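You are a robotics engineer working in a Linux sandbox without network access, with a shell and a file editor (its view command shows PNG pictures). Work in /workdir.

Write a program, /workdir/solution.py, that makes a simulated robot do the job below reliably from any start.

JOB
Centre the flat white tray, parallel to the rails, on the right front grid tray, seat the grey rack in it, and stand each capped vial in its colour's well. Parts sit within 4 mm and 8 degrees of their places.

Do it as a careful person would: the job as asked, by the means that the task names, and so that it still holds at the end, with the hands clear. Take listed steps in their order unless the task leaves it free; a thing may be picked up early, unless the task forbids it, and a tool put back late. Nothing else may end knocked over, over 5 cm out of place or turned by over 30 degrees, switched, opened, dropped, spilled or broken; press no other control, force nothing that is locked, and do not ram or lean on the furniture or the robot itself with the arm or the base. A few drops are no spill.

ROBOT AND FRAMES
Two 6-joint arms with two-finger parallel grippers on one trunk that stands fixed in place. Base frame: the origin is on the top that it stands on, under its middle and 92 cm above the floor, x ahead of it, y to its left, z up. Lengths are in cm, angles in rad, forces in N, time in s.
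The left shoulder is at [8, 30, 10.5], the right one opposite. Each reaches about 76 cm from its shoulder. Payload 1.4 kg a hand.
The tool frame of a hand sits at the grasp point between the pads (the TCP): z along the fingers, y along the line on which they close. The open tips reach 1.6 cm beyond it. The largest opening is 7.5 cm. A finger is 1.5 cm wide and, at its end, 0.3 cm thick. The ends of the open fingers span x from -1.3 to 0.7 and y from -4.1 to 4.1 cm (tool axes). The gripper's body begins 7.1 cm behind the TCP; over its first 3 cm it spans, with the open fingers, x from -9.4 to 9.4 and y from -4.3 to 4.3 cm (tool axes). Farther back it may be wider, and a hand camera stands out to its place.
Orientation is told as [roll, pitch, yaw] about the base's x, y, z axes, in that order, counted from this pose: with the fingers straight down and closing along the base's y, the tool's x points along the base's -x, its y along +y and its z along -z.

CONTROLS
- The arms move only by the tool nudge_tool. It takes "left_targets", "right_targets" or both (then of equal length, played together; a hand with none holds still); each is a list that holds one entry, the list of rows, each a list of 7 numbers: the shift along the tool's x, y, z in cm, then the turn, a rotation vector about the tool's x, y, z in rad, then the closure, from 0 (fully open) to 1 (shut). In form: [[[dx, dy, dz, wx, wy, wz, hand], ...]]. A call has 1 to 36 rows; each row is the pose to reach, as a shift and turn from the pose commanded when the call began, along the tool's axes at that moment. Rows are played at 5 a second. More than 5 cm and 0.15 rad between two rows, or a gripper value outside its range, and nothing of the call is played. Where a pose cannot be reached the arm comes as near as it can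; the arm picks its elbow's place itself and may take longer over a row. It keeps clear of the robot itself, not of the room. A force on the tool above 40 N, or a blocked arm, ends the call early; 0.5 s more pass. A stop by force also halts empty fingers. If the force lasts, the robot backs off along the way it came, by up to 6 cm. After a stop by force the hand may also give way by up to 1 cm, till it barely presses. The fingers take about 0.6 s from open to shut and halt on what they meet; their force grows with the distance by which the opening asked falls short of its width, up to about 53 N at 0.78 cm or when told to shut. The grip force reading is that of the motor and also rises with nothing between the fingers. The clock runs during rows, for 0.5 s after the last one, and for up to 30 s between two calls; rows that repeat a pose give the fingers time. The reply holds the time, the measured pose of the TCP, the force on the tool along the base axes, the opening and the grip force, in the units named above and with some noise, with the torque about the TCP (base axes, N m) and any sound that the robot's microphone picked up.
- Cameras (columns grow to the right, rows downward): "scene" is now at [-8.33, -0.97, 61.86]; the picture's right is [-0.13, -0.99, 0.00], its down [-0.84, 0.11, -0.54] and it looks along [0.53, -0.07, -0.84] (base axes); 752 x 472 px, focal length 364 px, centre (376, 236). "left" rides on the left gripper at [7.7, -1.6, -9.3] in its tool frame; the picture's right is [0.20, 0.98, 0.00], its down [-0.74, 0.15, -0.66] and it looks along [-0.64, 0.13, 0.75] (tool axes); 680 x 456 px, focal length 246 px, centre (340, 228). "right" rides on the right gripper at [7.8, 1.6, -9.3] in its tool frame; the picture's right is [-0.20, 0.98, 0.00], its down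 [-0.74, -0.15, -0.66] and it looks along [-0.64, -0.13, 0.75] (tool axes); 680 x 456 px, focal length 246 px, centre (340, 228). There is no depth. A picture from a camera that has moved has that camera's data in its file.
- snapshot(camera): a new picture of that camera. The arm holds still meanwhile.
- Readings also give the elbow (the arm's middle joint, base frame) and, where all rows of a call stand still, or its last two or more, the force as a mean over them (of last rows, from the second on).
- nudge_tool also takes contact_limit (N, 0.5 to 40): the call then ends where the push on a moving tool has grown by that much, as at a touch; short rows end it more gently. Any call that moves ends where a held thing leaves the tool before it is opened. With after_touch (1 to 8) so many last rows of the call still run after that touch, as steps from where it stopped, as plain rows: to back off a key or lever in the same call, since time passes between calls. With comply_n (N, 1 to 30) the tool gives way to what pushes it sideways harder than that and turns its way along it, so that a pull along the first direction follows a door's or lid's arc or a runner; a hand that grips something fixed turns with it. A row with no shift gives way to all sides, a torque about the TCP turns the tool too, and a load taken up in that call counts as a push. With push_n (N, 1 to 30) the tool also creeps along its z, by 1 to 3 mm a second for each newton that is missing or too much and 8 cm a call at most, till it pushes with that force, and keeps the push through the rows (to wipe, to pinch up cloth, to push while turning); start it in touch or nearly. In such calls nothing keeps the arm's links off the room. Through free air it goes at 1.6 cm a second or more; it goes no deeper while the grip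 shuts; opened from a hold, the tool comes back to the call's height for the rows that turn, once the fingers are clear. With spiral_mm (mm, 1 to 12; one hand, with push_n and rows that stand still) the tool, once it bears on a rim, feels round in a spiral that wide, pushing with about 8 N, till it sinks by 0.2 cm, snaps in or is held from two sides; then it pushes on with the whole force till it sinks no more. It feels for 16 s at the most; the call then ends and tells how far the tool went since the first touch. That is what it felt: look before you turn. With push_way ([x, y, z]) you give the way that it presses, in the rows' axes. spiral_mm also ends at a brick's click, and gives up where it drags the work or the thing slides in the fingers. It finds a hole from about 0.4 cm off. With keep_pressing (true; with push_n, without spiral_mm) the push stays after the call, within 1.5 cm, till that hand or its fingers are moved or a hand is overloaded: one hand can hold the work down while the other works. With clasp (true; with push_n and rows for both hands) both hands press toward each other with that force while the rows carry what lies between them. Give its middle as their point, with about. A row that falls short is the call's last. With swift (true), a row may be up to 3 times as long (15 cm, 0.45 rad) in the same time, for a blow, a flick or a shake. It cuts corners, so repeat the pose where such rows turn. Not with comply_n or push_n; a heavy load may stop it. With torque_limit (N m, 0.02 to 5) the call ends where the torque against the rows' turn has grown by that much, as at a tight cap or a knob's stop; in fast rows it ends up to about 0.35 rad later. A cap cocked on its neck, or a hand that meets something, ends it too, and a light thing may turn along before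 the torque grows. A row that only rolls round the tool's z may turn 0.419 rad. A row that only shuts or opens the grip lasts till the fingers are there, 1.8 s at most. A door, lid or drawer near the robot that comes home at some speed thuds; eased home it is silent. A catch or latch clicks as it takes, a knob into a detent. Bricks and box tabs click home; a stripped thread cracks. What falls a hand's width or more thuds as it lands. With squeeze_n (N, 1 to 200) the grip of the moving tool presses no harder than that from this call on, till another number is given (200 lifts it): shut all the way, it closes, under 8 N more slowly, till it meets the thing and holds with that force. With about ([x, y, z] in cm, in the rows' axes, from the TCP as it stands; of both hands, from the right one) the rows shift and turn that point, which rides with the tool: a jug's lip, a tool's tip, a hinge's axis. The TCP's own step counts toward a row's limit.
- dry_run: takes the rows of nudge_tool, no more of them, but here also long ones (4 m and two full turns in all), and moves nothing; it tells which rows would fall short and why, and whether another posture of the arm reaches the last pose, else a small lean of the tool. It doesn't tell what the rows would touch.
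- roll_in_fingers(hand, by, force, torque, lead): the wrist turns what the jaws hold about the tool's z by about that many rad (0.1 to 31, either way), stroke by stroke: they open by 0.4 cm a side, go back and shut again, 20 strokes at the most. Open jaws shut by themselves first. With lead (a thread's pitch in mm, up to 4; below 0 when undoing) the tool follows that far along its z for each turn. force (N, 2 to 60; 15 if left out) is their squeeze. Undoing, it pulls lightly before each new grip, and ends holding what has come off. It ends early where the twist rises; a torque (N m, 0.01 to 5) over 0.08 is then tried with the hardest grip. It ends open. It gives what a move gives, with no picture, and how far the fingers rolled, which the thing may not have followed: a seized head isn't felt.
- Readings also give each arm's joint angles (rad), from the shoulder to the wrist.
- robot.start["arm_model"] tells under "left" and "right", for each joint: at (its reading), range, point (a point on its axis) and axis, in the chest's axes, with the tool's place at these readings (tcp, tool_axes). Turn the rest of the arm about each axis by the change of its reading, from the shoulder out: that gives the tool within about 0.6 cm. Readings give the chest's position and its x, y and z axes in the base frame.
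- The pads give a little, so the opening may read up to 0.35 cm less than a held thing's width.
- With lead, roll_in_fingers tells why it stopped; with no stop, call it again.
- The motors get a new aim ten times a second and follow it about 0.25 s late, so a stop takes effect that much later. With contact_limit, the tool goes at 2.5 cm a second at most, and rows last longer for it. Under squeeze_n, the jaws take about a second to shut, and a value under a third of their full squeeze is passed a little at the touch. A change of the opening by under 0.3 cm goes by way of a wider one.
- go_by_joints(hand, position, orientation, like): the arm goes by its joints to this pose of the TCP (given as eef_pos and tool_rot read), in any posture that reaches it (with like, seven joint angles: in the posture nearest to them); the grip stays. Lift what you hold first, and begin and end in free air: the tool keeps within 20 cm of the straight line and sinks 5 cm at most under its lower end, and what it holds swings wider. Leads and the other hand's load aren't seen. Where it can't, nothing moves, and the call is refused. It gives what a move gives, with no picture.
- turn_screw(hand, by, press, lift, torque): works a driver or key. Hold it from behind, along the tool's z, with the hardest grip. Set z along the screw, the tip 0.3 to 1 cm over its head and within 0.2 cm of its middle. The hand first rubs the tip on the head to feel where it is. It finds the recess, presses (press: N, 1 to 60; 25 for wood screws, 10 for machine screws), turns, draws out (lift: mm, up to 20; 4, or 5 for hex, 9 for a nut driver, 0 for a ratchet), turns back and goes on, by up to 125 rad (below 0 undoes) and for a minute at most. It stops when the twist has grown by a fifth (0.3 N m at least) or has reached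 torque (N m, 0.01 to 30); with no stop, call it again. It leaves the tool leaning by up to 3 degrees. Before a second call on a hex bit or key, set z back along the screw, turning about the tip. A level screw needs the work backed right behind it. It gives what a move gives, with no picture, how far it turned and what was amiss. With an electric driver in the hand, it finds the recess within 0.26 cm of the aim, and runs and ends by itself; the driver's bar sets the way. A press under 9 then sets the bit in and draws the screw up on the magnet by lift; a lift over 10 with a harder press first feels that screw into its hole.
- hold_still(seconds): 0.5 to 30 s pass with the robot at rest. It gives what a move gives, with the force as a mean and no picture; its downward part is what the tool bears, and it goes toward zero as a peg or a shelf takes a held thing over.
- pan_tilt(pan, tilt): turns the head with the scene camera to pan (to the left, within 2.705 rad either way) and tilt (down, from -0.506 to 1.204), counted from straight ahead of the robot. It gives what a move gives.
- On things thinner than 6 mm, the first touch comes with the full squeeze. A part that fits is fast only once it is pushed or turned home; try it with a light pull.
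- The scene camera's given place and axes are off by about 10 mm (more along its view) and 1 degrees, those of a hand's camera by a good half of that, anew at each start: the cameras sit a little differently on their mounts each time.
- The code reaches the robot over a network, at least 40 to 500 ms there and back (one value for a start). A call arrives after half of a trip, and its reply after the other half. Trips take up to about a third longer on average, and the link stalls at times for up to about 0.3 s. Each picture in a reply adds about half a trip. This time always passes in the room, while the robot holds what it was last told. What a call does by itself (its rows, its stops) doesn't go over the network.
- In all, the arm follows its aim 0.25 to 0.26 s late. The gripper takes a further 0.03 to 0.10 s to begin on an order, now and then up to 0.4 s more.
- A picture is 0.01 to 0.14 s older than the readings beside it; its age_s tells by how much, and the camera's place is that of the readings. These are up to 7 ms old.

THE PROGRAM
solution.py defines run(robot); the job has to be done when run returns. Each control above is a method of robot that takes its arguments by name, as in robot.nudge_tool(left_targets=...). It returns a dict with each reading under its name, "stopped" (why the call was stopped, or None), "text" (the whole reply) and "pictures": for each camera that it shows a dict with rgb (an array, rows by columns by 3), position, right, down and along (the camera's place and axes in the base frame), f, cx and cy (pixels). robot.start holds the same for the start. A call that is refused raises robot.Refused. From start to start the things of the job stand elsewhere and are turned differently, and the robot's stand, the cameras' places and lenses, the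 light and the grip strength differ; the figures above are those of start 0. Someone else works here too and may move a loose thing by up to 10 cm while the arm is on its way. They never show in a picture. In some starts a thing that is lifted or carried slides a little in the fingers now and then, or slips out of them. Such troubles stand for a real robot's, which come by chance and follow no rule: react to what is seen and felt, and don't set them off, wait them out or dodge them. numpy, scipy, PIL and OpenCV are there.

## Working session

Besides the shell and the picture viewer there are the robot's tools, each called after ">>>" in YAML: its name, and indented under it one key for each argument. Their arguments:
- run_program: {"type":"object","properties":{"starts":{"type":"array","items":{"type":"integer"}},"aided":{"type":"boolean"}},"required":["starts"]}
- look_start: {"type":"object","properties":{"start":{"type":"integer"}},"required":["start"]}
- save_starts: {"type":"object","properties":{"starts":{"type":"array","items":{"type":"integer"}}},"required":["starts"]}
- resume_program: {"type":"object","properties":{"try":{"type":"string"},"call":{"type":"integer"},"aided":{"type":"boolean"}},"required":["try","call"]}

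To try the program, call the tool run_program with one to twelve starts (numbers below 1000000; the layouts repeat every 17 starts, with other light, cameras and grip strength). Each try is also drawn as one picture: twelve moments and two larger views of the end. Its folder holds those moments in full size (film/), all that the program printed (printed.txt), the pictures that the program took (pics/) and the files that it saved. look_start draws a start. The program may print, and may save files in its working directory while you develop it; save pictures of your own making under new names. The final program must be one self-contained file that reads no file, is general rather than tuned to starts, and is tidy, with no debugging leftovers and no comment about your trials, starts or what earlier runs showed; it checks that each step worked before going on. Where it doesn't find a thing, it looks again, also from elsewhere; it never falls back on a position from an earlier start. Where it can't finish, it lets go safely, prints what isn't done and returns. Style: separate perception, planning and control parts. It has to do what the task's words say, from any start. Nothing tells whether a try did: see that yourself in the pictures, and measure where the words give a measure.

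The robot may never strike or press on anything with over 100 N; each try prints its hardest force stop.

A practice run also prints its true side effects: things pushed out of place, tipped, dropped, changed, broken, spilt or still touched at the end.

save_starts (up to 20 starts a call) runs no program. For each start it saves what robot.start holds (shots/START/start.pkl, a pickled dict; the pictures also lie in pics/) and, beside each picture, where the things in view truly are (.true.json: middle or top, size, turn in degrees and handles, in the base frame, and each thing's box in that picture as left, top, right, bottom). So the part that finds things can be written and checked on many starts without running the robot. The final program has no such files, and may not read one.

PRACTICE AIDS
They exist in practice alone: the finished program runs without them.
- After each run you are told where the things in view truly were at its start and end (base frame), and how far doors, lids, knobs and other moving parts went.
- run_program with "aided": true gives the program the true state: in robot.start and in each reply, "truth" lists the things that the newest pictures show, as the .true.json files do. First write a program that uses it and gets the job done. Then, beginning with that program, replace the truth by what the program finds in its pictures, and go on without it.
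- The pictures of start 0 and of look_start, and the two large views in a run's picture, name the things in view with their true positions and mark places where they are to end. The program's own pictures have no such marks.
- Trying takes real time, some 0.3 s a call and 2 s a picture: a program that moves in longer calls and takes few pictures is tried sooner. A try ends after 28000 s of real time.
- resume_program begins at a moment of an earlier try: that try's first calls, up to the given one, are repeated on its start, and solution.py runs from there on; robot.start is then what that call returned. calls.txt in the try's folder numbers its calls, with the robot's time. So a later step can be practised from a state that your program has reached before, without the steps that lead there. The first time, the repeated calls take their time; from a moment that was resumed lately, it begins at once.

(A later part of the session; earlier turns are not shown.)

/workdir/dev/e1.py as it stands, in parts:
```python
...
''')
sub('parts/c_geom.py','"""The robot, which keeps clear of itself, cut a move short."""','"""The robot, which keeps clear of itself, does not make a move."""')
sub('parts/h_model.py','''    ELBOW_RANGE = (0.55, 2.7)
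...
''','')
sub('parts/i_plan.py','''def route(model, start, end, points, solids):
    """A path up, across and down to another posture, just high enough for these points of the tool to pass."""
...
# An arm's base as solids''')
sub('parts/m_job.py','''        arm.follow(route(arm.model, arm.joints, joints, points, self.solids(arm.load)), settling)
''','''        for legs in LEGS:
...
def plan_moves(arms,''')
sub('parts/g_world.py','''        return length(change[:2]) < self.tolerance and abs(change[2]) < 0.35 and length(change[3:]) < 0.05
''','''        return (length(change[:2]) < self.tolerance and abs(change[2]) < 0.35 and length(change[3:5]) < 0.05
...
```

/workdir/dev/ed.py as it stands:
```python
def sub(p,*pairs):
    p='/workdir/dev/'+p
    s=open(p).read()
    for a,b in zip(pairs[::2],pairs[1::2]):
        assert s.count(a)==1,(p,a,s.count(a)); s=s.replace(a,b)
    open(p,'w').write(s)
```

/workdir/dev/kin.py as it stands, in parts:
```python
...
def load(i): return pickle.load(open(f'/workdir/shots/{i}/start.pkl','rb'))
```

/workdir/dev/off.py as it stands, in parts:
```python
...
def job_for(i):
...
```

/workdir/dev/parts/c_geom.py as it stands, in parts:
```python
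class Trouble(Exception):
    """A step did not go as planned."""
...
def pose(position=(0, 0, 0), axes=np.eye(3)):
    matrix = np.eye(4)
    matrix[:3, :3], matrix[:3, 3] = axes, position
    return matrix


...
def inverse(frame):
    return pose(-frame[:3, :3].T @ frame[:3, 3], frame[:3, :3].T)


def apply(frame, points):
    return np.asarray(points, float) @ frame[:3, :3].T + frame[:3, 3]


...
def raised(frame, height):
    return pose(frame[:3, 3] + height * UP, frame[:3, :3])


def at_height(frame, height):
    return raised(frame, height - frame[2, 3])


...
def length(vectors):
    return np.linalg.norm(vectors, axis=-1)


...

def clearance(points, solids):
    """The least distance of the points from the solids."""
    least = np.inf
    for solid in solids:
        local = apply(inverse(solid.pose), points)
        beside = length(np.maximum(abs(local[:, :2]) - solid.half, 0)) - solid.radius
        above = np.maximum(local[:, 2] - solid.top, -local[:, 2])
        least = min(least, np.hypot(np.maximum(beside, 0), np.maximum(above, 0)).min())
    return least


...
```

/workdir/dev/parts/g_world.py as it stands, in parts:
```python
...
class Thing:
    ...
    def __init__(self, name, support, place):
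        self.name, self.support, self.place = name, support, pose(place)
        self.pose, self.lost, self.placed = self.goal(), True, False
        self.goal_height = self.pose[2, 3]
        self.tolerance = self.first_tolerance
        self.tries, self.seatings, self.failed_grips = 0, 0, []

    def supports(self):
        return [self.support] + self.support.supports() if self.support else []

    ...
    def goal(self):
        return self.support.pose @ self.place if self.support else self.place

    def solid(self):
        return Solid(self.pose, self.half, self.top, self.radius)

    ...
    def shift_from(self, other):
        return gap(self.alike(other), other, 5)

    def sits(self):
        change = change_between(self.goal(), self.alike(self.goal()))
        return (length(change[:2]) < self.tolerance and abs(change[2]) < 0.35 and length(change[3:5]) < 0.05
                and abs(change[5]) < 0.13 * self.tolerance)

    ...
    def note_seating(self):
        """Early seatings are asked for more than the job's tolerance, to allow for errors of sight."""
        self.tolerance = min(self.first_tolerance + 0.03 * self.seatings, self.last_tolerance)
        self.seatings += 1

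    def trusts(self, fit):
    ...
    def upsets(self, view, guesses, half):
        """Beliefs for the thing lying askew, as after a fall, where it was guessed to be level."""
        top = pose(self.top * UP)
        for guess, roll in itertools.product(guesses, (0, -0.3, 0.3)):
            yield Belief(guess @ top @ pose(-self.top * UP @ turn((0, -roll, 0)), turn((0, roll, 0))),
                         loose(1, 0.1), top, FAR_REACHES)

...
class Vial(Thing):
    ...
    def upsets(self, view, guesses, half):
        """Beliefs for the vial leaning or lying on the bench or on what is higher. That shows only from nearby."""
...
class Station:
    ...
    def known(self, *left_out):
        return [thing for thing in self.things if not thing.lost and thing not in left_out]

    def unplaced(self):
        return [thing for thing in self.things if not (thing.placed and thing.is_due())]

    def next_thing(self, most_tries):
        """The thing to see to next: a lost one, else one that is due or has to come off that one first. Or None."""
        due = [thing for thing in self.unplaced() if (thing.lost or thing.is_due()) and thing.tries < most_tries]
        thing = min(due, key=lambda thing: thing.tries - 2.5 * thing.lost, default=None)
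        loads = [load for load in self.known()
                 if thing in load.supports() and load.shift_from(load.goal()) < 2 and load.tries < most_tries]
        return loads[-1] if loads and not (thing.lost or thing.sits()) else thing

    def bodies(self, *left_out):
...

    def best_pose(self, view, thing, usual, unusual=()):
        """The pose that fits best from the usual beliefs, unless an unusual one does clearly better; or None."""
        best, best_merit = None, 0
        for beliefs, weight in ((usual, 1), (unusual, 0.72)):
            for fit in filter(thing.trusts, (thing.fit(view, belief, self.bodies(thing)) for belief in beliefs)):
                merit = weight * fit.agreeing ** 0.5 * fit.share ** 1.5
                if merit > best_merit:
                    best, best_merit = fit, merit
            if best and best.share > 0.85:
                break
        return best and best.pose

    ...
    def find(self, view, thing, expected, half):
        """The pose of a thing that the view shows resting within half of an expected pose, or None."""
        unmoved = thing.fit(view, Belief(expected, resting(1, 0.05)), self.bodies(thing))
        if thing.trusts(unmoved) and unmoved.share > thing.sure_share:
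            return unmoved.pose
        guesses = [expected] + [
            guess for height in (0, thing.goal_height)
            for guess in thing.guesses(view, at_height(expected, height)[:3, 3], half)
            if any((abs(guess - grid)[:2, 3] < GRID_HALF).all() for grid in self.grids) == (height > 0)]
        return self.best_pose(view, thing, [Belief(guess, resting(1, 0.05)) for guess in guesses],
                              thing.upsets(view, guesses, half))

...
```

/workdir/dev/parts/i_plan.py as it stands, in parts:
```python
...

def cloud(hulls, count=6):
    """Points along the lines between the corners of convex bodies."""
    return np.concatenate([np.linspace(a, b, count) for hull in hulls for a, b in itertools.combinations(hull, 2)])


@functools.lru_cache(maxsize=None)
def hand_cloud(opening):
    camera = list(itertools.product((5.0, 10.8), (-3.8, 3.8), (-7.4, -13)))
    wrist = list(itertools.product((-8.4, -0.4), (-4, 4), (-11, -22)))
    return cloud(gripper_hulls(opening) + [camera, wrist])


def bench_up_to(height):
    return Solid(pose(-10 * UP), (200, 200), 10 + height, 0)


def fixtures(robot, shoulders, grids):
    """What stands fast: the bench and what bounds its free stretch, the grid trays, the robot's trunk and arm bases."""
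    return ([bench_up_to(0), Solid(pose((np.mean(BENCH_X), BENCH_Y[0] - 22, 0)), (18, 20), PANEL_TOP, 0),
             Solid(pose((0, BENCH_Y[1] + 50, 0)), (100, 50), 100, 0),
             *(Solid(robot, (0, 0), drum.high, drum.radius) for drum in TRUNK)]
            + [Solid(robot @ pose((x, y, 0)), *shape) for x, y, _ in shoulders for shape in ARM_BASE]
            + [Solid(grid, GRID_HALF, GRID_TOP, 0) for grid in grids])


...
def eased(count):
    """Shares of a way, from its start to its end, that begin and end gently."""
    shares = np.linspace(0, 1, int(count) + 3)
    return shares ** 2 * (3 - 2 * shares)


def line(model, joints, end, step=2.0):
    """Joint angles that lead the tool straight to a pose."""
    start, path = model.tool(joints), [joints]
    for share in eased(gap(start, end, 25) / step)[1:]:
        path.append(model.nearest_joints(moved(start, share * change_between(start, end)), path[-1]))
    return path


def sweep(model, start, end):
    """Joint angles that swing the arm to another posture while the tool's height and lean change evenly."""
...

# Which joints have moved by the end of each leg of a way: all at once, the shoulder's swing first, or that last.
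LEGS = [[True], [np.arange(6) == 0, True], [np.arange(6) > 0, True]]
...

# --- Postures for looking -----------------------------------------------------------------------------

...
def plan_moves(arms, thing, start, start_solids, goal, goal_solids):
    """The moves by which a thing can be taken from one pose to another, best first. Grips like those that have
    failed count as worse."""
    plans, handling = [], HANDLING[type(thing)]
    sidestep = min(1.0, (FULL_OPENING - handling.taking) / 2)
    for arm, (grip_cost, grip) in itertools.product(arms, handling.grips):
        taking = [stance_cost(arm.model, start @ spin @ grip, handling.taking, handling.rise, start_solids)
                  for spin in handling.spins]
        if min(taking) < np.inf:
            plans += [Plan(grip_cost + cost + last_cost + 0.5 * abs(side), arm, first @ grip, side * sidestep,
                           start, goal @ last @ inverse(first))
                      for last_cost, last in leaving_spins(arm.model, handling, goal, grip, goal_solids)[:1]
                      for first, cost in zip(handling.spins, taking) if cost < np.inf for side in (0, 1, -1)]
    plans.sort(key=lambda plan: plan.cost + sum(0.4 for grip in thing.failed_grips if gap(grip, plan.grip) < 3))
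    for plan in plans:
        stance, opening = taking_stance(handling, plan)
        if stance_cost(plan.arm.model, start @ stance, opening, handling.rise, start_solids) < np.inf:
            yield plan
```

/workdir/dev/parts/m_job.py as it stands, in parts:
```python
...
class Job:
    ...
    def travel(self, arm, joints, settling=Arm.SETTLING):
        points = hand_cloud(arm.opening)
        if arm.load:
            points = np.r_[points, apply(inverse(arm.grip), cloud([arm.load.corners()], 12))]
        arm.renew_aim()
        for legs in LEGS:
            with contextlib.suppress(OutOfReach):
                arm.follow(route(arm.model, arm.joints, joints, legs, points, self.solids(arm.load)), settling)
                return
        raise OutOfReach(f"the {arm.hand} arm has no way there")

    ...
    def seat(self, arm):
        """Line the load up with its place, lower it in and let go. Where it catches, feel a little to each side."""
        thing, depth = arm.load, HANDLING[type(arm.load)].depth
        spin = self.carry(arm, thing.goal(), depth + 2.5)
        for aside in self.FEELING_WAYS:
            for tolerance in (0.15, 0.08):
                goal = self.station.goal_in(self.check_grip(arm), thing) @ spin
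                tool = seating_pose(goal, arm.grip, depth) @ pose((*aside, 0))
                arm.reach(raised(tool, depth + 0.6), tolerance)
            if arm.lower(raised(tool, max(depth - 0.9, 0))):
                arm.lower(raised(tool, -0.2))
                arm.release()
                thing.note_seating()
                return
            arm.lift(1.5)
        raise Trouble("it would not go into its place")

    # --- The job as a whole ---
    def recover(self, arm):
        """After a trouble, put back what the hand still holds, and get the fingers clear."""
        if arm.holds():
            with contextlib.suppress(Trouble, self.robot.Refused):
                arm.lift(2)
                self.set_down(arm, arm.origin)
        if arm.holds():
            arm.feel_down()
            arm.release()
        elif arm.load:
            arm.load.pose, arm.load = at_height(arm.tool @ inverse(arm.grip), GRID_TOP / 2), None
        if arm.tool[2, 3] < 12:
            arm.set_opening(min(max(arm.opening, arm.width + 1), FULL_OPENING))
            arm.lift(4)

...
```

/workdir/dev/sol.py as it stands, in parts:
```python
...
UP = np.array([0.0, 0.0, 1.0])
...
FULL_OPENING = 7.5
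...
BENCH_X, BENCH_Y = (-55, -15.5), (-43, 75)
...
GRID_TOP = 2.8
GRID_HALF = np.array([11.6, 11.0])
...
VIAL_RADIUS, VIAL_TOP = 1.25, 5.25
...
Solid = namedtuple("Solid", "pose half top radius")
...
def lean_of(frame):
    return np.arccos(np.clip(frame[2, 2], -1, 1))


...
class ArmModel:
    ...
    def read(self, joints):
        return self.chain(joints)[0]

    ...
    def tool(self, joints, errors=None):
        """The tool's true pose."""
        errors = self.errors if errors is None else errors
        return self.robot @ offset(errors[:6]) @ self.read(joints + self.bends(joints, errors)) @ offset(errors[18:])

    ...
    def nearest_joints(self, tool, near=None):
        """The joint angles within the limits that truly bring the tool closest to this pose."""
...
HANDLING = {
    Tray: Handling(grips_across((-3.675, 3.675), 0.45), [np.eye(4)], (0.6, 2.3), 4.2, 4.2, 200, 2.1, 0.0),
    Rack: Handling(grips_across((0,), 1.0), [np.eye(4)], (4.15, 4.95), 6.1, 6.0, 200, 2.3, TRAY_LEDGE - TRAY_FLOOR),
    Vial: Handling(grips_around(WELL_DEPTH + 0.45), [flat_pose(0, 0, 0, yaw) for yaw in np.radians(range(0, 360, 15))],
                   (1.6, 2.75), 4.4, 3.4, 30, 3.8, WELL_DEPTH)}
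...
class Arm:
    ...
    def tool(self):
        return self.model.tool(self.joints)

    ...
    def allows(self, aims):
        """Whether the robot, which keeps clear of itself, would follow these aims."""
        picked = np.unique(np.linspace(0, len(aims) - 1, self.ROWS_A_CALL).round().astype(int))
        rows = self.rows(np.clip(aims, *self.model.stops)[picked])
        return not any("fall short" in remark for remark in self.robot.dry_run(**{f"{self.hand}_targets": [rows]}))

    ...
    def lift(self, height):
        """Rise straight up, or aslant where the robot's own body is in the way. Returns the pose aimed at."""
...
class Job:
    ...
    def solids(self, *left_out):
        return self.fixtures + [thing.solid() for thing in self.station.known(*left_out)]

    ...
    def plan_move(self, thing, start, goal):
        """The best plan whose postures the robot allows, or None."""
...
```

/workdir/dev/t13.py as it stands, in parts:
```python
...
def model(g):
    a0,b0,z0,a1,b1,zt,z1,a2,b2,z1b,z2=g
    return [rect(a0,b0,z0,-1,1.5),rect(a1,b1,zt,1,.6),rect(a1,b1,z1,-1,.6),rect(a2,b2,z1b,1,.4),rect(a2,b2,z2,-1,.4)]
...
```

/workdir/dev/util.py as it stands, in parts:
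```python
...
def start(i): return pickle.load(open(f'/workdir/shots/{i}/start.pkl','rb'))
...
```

View /workdir/pics/a.png

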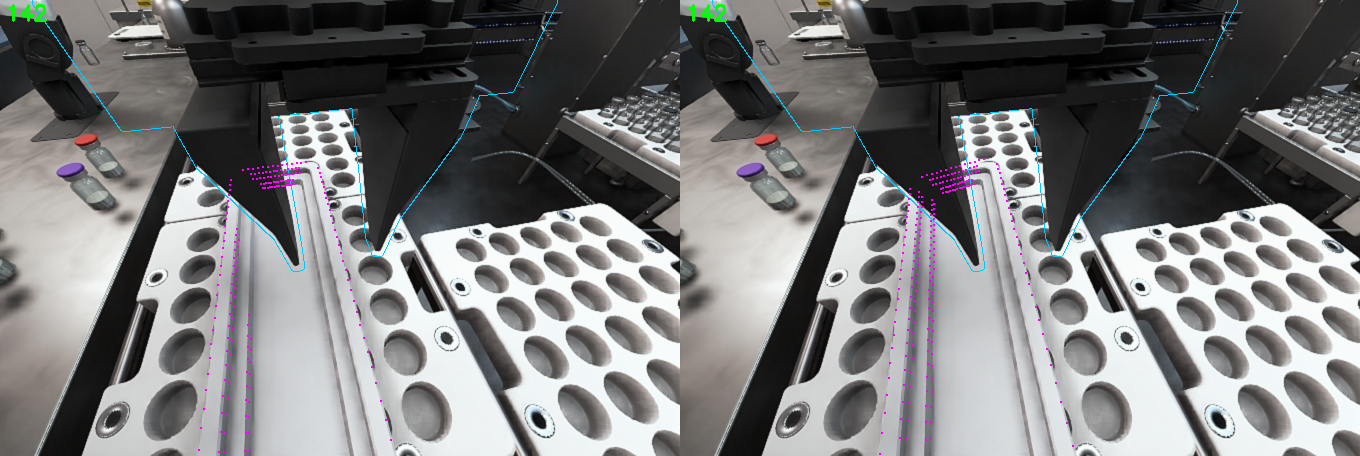

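```bash
cd /workdir/dev; cat > e2.py <<'E'
from ed import sub
s=open('parts/i_plan.py').read()
a=s.index('# Which joints have moved by'); b=s.index('# --- Postures for looking')
s=s[:a]+'''def detour(early, model, start, end):
    """A sweep in which the joints marked as early move before the others."""
    between = np.where(early, end, start)
    return sweep(model, start, between) + sweep(model, between, end)


def carriage(model, start, end):
    """A sweep in which the tool goes in straight lines, and between the bench and the rails by way of the grid
    trays, so that a load has something under it."""
    path = sweep(model, start, end)
    tools = np.array([model.tool(joints) for joints in path])
    corners = tools[[0, -1], :2, 3]
    if (corners[0, 0] < BENCH_X[1]) != (corners[1, 0] < BENCH_X[1]):
        crossing = np.interp(BENCH_X[1], *corners[np.argsort(corners[:, 0])].T)
        corners = np.insert(corners, 1, (BENCH_X[1], max(crossing, -GRID_HALF[1] / 2)), 0)
    marks = np.r_[0, np.cumsum(length(np.diff(corners, axis=0)))]
    tools[:, :2, 3] = np.transpose([np.interp(marks[-1] * eased(len(path) - 3), marks, axis) for axis in corners.T])
    return [model.nearest_joints(tool, joints) for tool, joints in zip(tools, path)]


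SWEEPS = [sweep, functools.partial(detour, np.arange(6) == 0), functools.partial(detour, np.arange(6) > 0)]


def route(model, start, end, way, height, points, solids):
    """A path up, across in this way and down to another posture: at this height, or just as much higher as these
    points of the tool need to pass."""
    options = []
    while height < 22:
        up, down = (line(model, joints, raised(model.tool(joints), max(0, height - model.tool(joints)[2, 3])))
                    for joints in (start, end))
        across = way(model, up[-1], down[-1])
        room = min(clearance(apply(model.tool(joints), points), [*solids, UNSEEN_VIALS]) for joints in across)
        options.append((room - 0.01 * height, up + across + down[::-1]))
        if room > 1.8:
            break
        height += max(0.7, 1.9 - room)
    return max(options, key=lambda option: option[0])[1]


'''+s[b:]
open('parts/i_plan.py','w').write(s)
sub('parts/i_plan.py','''def bench_up_to(height):
    return Solid(pose(-10 * UP), (200, 200), 10 + height, 0)
''','''BENCH = Solid(pose(-10 * UP), (200, 200), 10, 0)
UNSEEN_VIALS = Solid(pose((BENCH_X[1] - 100, 0, 0)), (100, 200), VIAL_TOP, 0)
''','bench_up_to(0)','BENCH','min(1.0, (FULL_OPENING','min(1.5, (FULL_OPENING')
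s=open('parts/i_plan.py').read()
a=s.index('def cloud(hulls'); b=s.index('@functools.lru_cache')
cl=s[a:b]; open('parts/i_plan.py','w').write(s[:a]+s[b:])
sub('parts/c_geom.py','def clearance(points, solids):',cl+'def clearance(points, solids):')
sub('parts/m_job.py','''        points = hand_cloud(arm.opening)
        if arm.load:
''','''        """Go to a posture by the first way that the robot allows. A load is carried low."""
        points, ways, height = hand_cloud(arm.opening), SWEEPS, 9.5
        if arm.load:
''','''cloud([arm.load.corners()], 12))]
''','''cloud([arm.load.corners()], 12))]
            ways, height = [carriage, *SWEEPS], 6.5
''','''        for legs in LEGS:
''','''        for way in ways:
''','joints, legs, points,','joints, way, height, points,',
'''            arm.lift(1.5)
        raise Trouble("it would not go''','''            arm.lift(1.5)
        thing.doubt_supports()
        raise Trouble("it would not go''',
'''            arm.load.pose, arm.load = at_height(arm.tool @ inverse(arm.grip), GRID_TOP / 2), None
''','''            arm.load.note_fall(arm.tool @ inverse(arm.grip))
            arm.load = None
''')
sub('parts/g_world.py','''        self.pose, self.lost, self.placed = self.goal(), True, False
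''','''        self.pose, self.lost, self.placed, self.has_fallen = self.goal(), True, False, False
''','''        self.seatings += 1
''','''        self.seatings, self.has_fallen = self.seatings + 1, False

    def note_fall(self, last_held):
        self.pose, self.has_fallen = at_height(last_held, GRID_TOP / 2), True
        self.doubt_supports()

    def doubt_supports(self):
        for support in self.supports():
            support.placed = False

    def is_hindered_by(self, other):
        """Whether another thing lies on this one or takes up its place."""
        room = [self.solid(), self.solid()._replace(pose=self.goal())]
        return other not in self.supports() and clearance(apply(other.pose, cloud([other.corners()])), room) < 0.3
''','''one that is due or has to come off that one first. Or None."""''','''one that is due or is in that one's way. Or None."""''',
'''        loads = [load for load in self.known()
                 if thing in load.supports() and load.shift_from(load.goal()) < 2 and load.tries < most_tries]
        return loads[-1] if loads and not (thing.lost or thing.sits()) else thing
''','''        if thing is None or thing.lost or thing.sits():
            return thing
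        return next((other for other in reversed(self.known(thing))
                     if other.tries < most_tries and thing.is_hindered_by(other)), thing)
''','''    def best_pose(self, view, thing, usual, unusual=()):
        """The pose that fits best from the usual beliefs, unless an unusual one does clearly better; or None."""''',
'''    def best_pose(self, view, thing, usual, unusual=(), likely=True):
        """The pose that fits best from the usual beliefs, unless an unusual one does clearly better, or far better
        where those are not likely; or None."""''','(unusual, 0.72)','(unusual, 0.72 if likely else 0.45)',
'''thing.upsets(view, guesses, half))''','''thing.upsets(view, guesses, half), thing.has_fallen or thing.tries > 3)''')
sub('rec.py','> 2400','> 5400')
E
python e2.py && bash build.sh dev && cat off.py | head -50; grep -n "bench_up_to\|LEGS" parts/*.py
```

```text
from util import *
class Dummy:
    class Refused(Exception): pass
    def __init__(s,i): s.start=start(i)
def job_for(i):
    j=Job(Dummy(i)); T=truth(i); 
    if 'central' not in T: T['central']=dict(T['left']); T['central']['centre']=list(np.array(T['left']['centre'])-(0,22.2,0))
    G=pose([*T['central']['centre'][:2],0]); R=inverse(G)
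    j.station.grids=[np.eye(4),pose((0,22.2,0)),pose((25,-5.3,0))]
    j.fixtures=fixtures(R,[a.model.points[0] for a in j.arms],j.station.grids)
    for a in j.arms: a.model.robot=R; a.may_take=lambda q:True
    j.park=lambda *a:None; j.working_arms=list(j.arms)
    for t in j.station.things:
        k={'white':'flat'}.get(t.name.split()[0],t.name.split()[0])
        if k in T: t.lost=False; t.pose=R@tpose(T[k]) if k in('flat','grey') else pose(apply(R,tpose(T[k])[:3,3]))
    return j
def desc(T): y = yaw_of(T); return "%d/%d" % (round(np.degrees(y)), round(np.degrees(turn_vector(FINGERS_DOWN @ turn(-y * UP) @ T[:3, :3])[1])))
```

```bash
cd /workdir/dev; python - <<'E'
from ed import sub
sub('parts/g_world.py','''        return next((other for other in reversed(self.known(thing))
                     if other.tries < most_tries and thing.is_hindered_by(other)), thing)
''','''        others = [other for other in self.known(thing) if other in self.unplaced() and other.tries < most_tries]
        return next(filter(thing.is_hindered_by, reversed(others)), thing)
''')
E
bash build.sh dev; cat > t58.py <<'E'
from off import *
for i in map(int,sys.argv[1:]):
    j=job_for(i); out=[]
    for t in j.station.things:
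        if t.lost: continue
        p=j.plan_move(t,t.pose,t.goal())
        if not p: out.append(t.name[:3]+' none'); continue
        m=p.arm.model; H=HANDLING[type(t)]
        a=m.nearest_joints(raised(p.start@p.grip,3)); b=m.nearest_joints(raised(p.goal@p.grip,H.depth+2.5))
        pts=np.r_[hand_cloud(0),apply(inverse(p.grip),cloud([t.corners()],12))]
        t0=time.time(); path=np.array(route(m,a,b,carriage,6.5,pts,j.solids(t))); t1=time.time()-t0
        P=[m.tool(q)@inverse(p.grip) for q in path]
        out.append('%s n%d dq%.2f ln%.0f z%.1f %.1fs'%(t.name[:3],len(path),abs(np.diff(path,axis=0)).max(),np.degrees(max(lean_of(x) for x in P)),max(x[2,3] for x in P),t1))
        t.pose=t.goal()
    print(i,' | '.join(out),flush=True)
E
(timeout 500 python t58.py 0 1 3 6 > /tmp/a.txt 2>&1 &); timeout 500 python t58.py 10 11 13 15; sleep 15; cat /tmp/a.txt
```

```text
10 whi n22 dq0.11 ln0 z5.3 0.2s | gre n24 dq0.12 ln0 z7.2 0.3s | red n40 dq0.09 ln0 z8.2 0.9s | ora n36 dq0.11 ln0 z8.2 0.8s | yel n27 dq0.12 ln1 z10.7 1.1s | blu n22 dq0.11 ln0 z8.2 0.4s | pur n40 dq0.14 ln3 z11.2 1.3s
11 whi n22 dq0.08 ln0 z5.3 0.2s | gre n26 dq0.17 ln0 z7.2 0.3s | red n25 dq0.11 ln0 z8.2 0.5s | ora n24 dq0.11 ln0 z8.2 0.5s | yel n33 dq0.08 ln0 z8.2 0.7s | gre n44 dq0.08 ln0 z10.2 4.9s | blu n41 dq0.12 ln0 z10.7 2.1s | pur n30 dq0.10 ln0 z11.2 0.8s
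13 whi n22 dq0.08 ln0 z5.3 0.2s | gre n23 dq0.19 ln0 z7.2 0.3s | red n24 dq0.09 ln0 z8.2 0.5s | ora n29 dq0.11 ln0 z8.2 0.6s | yel n39 dq0.11 ln0 z10.7 1.9s | gre n42 dq0.12 ln0 z8.2 2.4s | blu n43 dq0.12 ln0 z8.2 1.0s | pur n40 dq0.08 ln0 z11.4 1.5s
15 whi n22 dq0.09 ln0 z5.3 0.2s | gre n25 dq0.12 ln0 z7.2 0.3s | red n24 dq0.10 ln0 z8.2 0.5s | ora n24 dq0.11 ln0 z8.2 0.5s | yel n43 dq0.12 ln0 z8.2 1.2s | gre n30 dq0.16 ln1 z10.7 1.4s | blu n30 dq0.11 ln1 z11.1 1.2s | pur n32 dq0.12 ln2 z11.1 1.0s
0 whi n22 dq0.09 ln0 z5.3 0.2s | gre n28 dq0.13 ln0 z7.2 0.3s | red n33 dq0.12 ln0 z8.2 0.7s | ora n33 dq0.11 ln0 z8.2 0.7s | yel n27 dq0.15 ln4 z11.6 0.9s | gre n32 dq0.15 ln1 z11.2 1.0s | blu n40 dq0.11 ln0 z11.3 2.0s | pur n42 dq0.12 ln2 z11.4 1.7s
1 whi n22 dq0.09 ln0 z5.3 0.2s | gre n24 dq0.17 ln0 z7.2 0.3s | red n20 dq0.09 ln0 z8.2 0.4s | ora n35 dq0.11 ln0 z8.2 0.8s | yel n39 dq0.12 ln0 z10.7 1.9s | gre n46 dq0.12 ln3 z11.2 1.6s | blu n51 dq0.09 ln0 z10.1 2.4s | pur n30 dq0.12 ln0 z11.1 0.8s
3 whi n22 dq0.10 ln0 z5.3 0.2s | gre n24 dq0.13 ln0 z7.2 0.3s | red n24 dq0.11 ln0 z8.2 0.5s | ora n45 dq0.12 ln1 z8.2 1.1s | yel n24 dq0.12 ln0 z8.2 0.5s | gre n30 dq0.15 ln1 z11.1 0.9s | blu n38 dq0.14 ln3 z11.0 1.4s | pur n28 dq0.12 ln0 z10.7 1.2s
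6 whi n22 dq0.09 ln0 z5.3 0.2s | gre n25 dq0.13 ln0 z7.2 0.3s | red n20 dq0.11 ln0 z8.2 0.4s | ora n27 dq0.10 ln0 z8.2 0.6s | yel n27 dq0.15 ln13 z8.8 0.8s | gre n47 dq0.12 ln1 z10.7 2.6s | blu n30 dq0.10 ln2 z11.4 1.4s | pur n30 dq0.11 ln3 z11.7 1.0s
```

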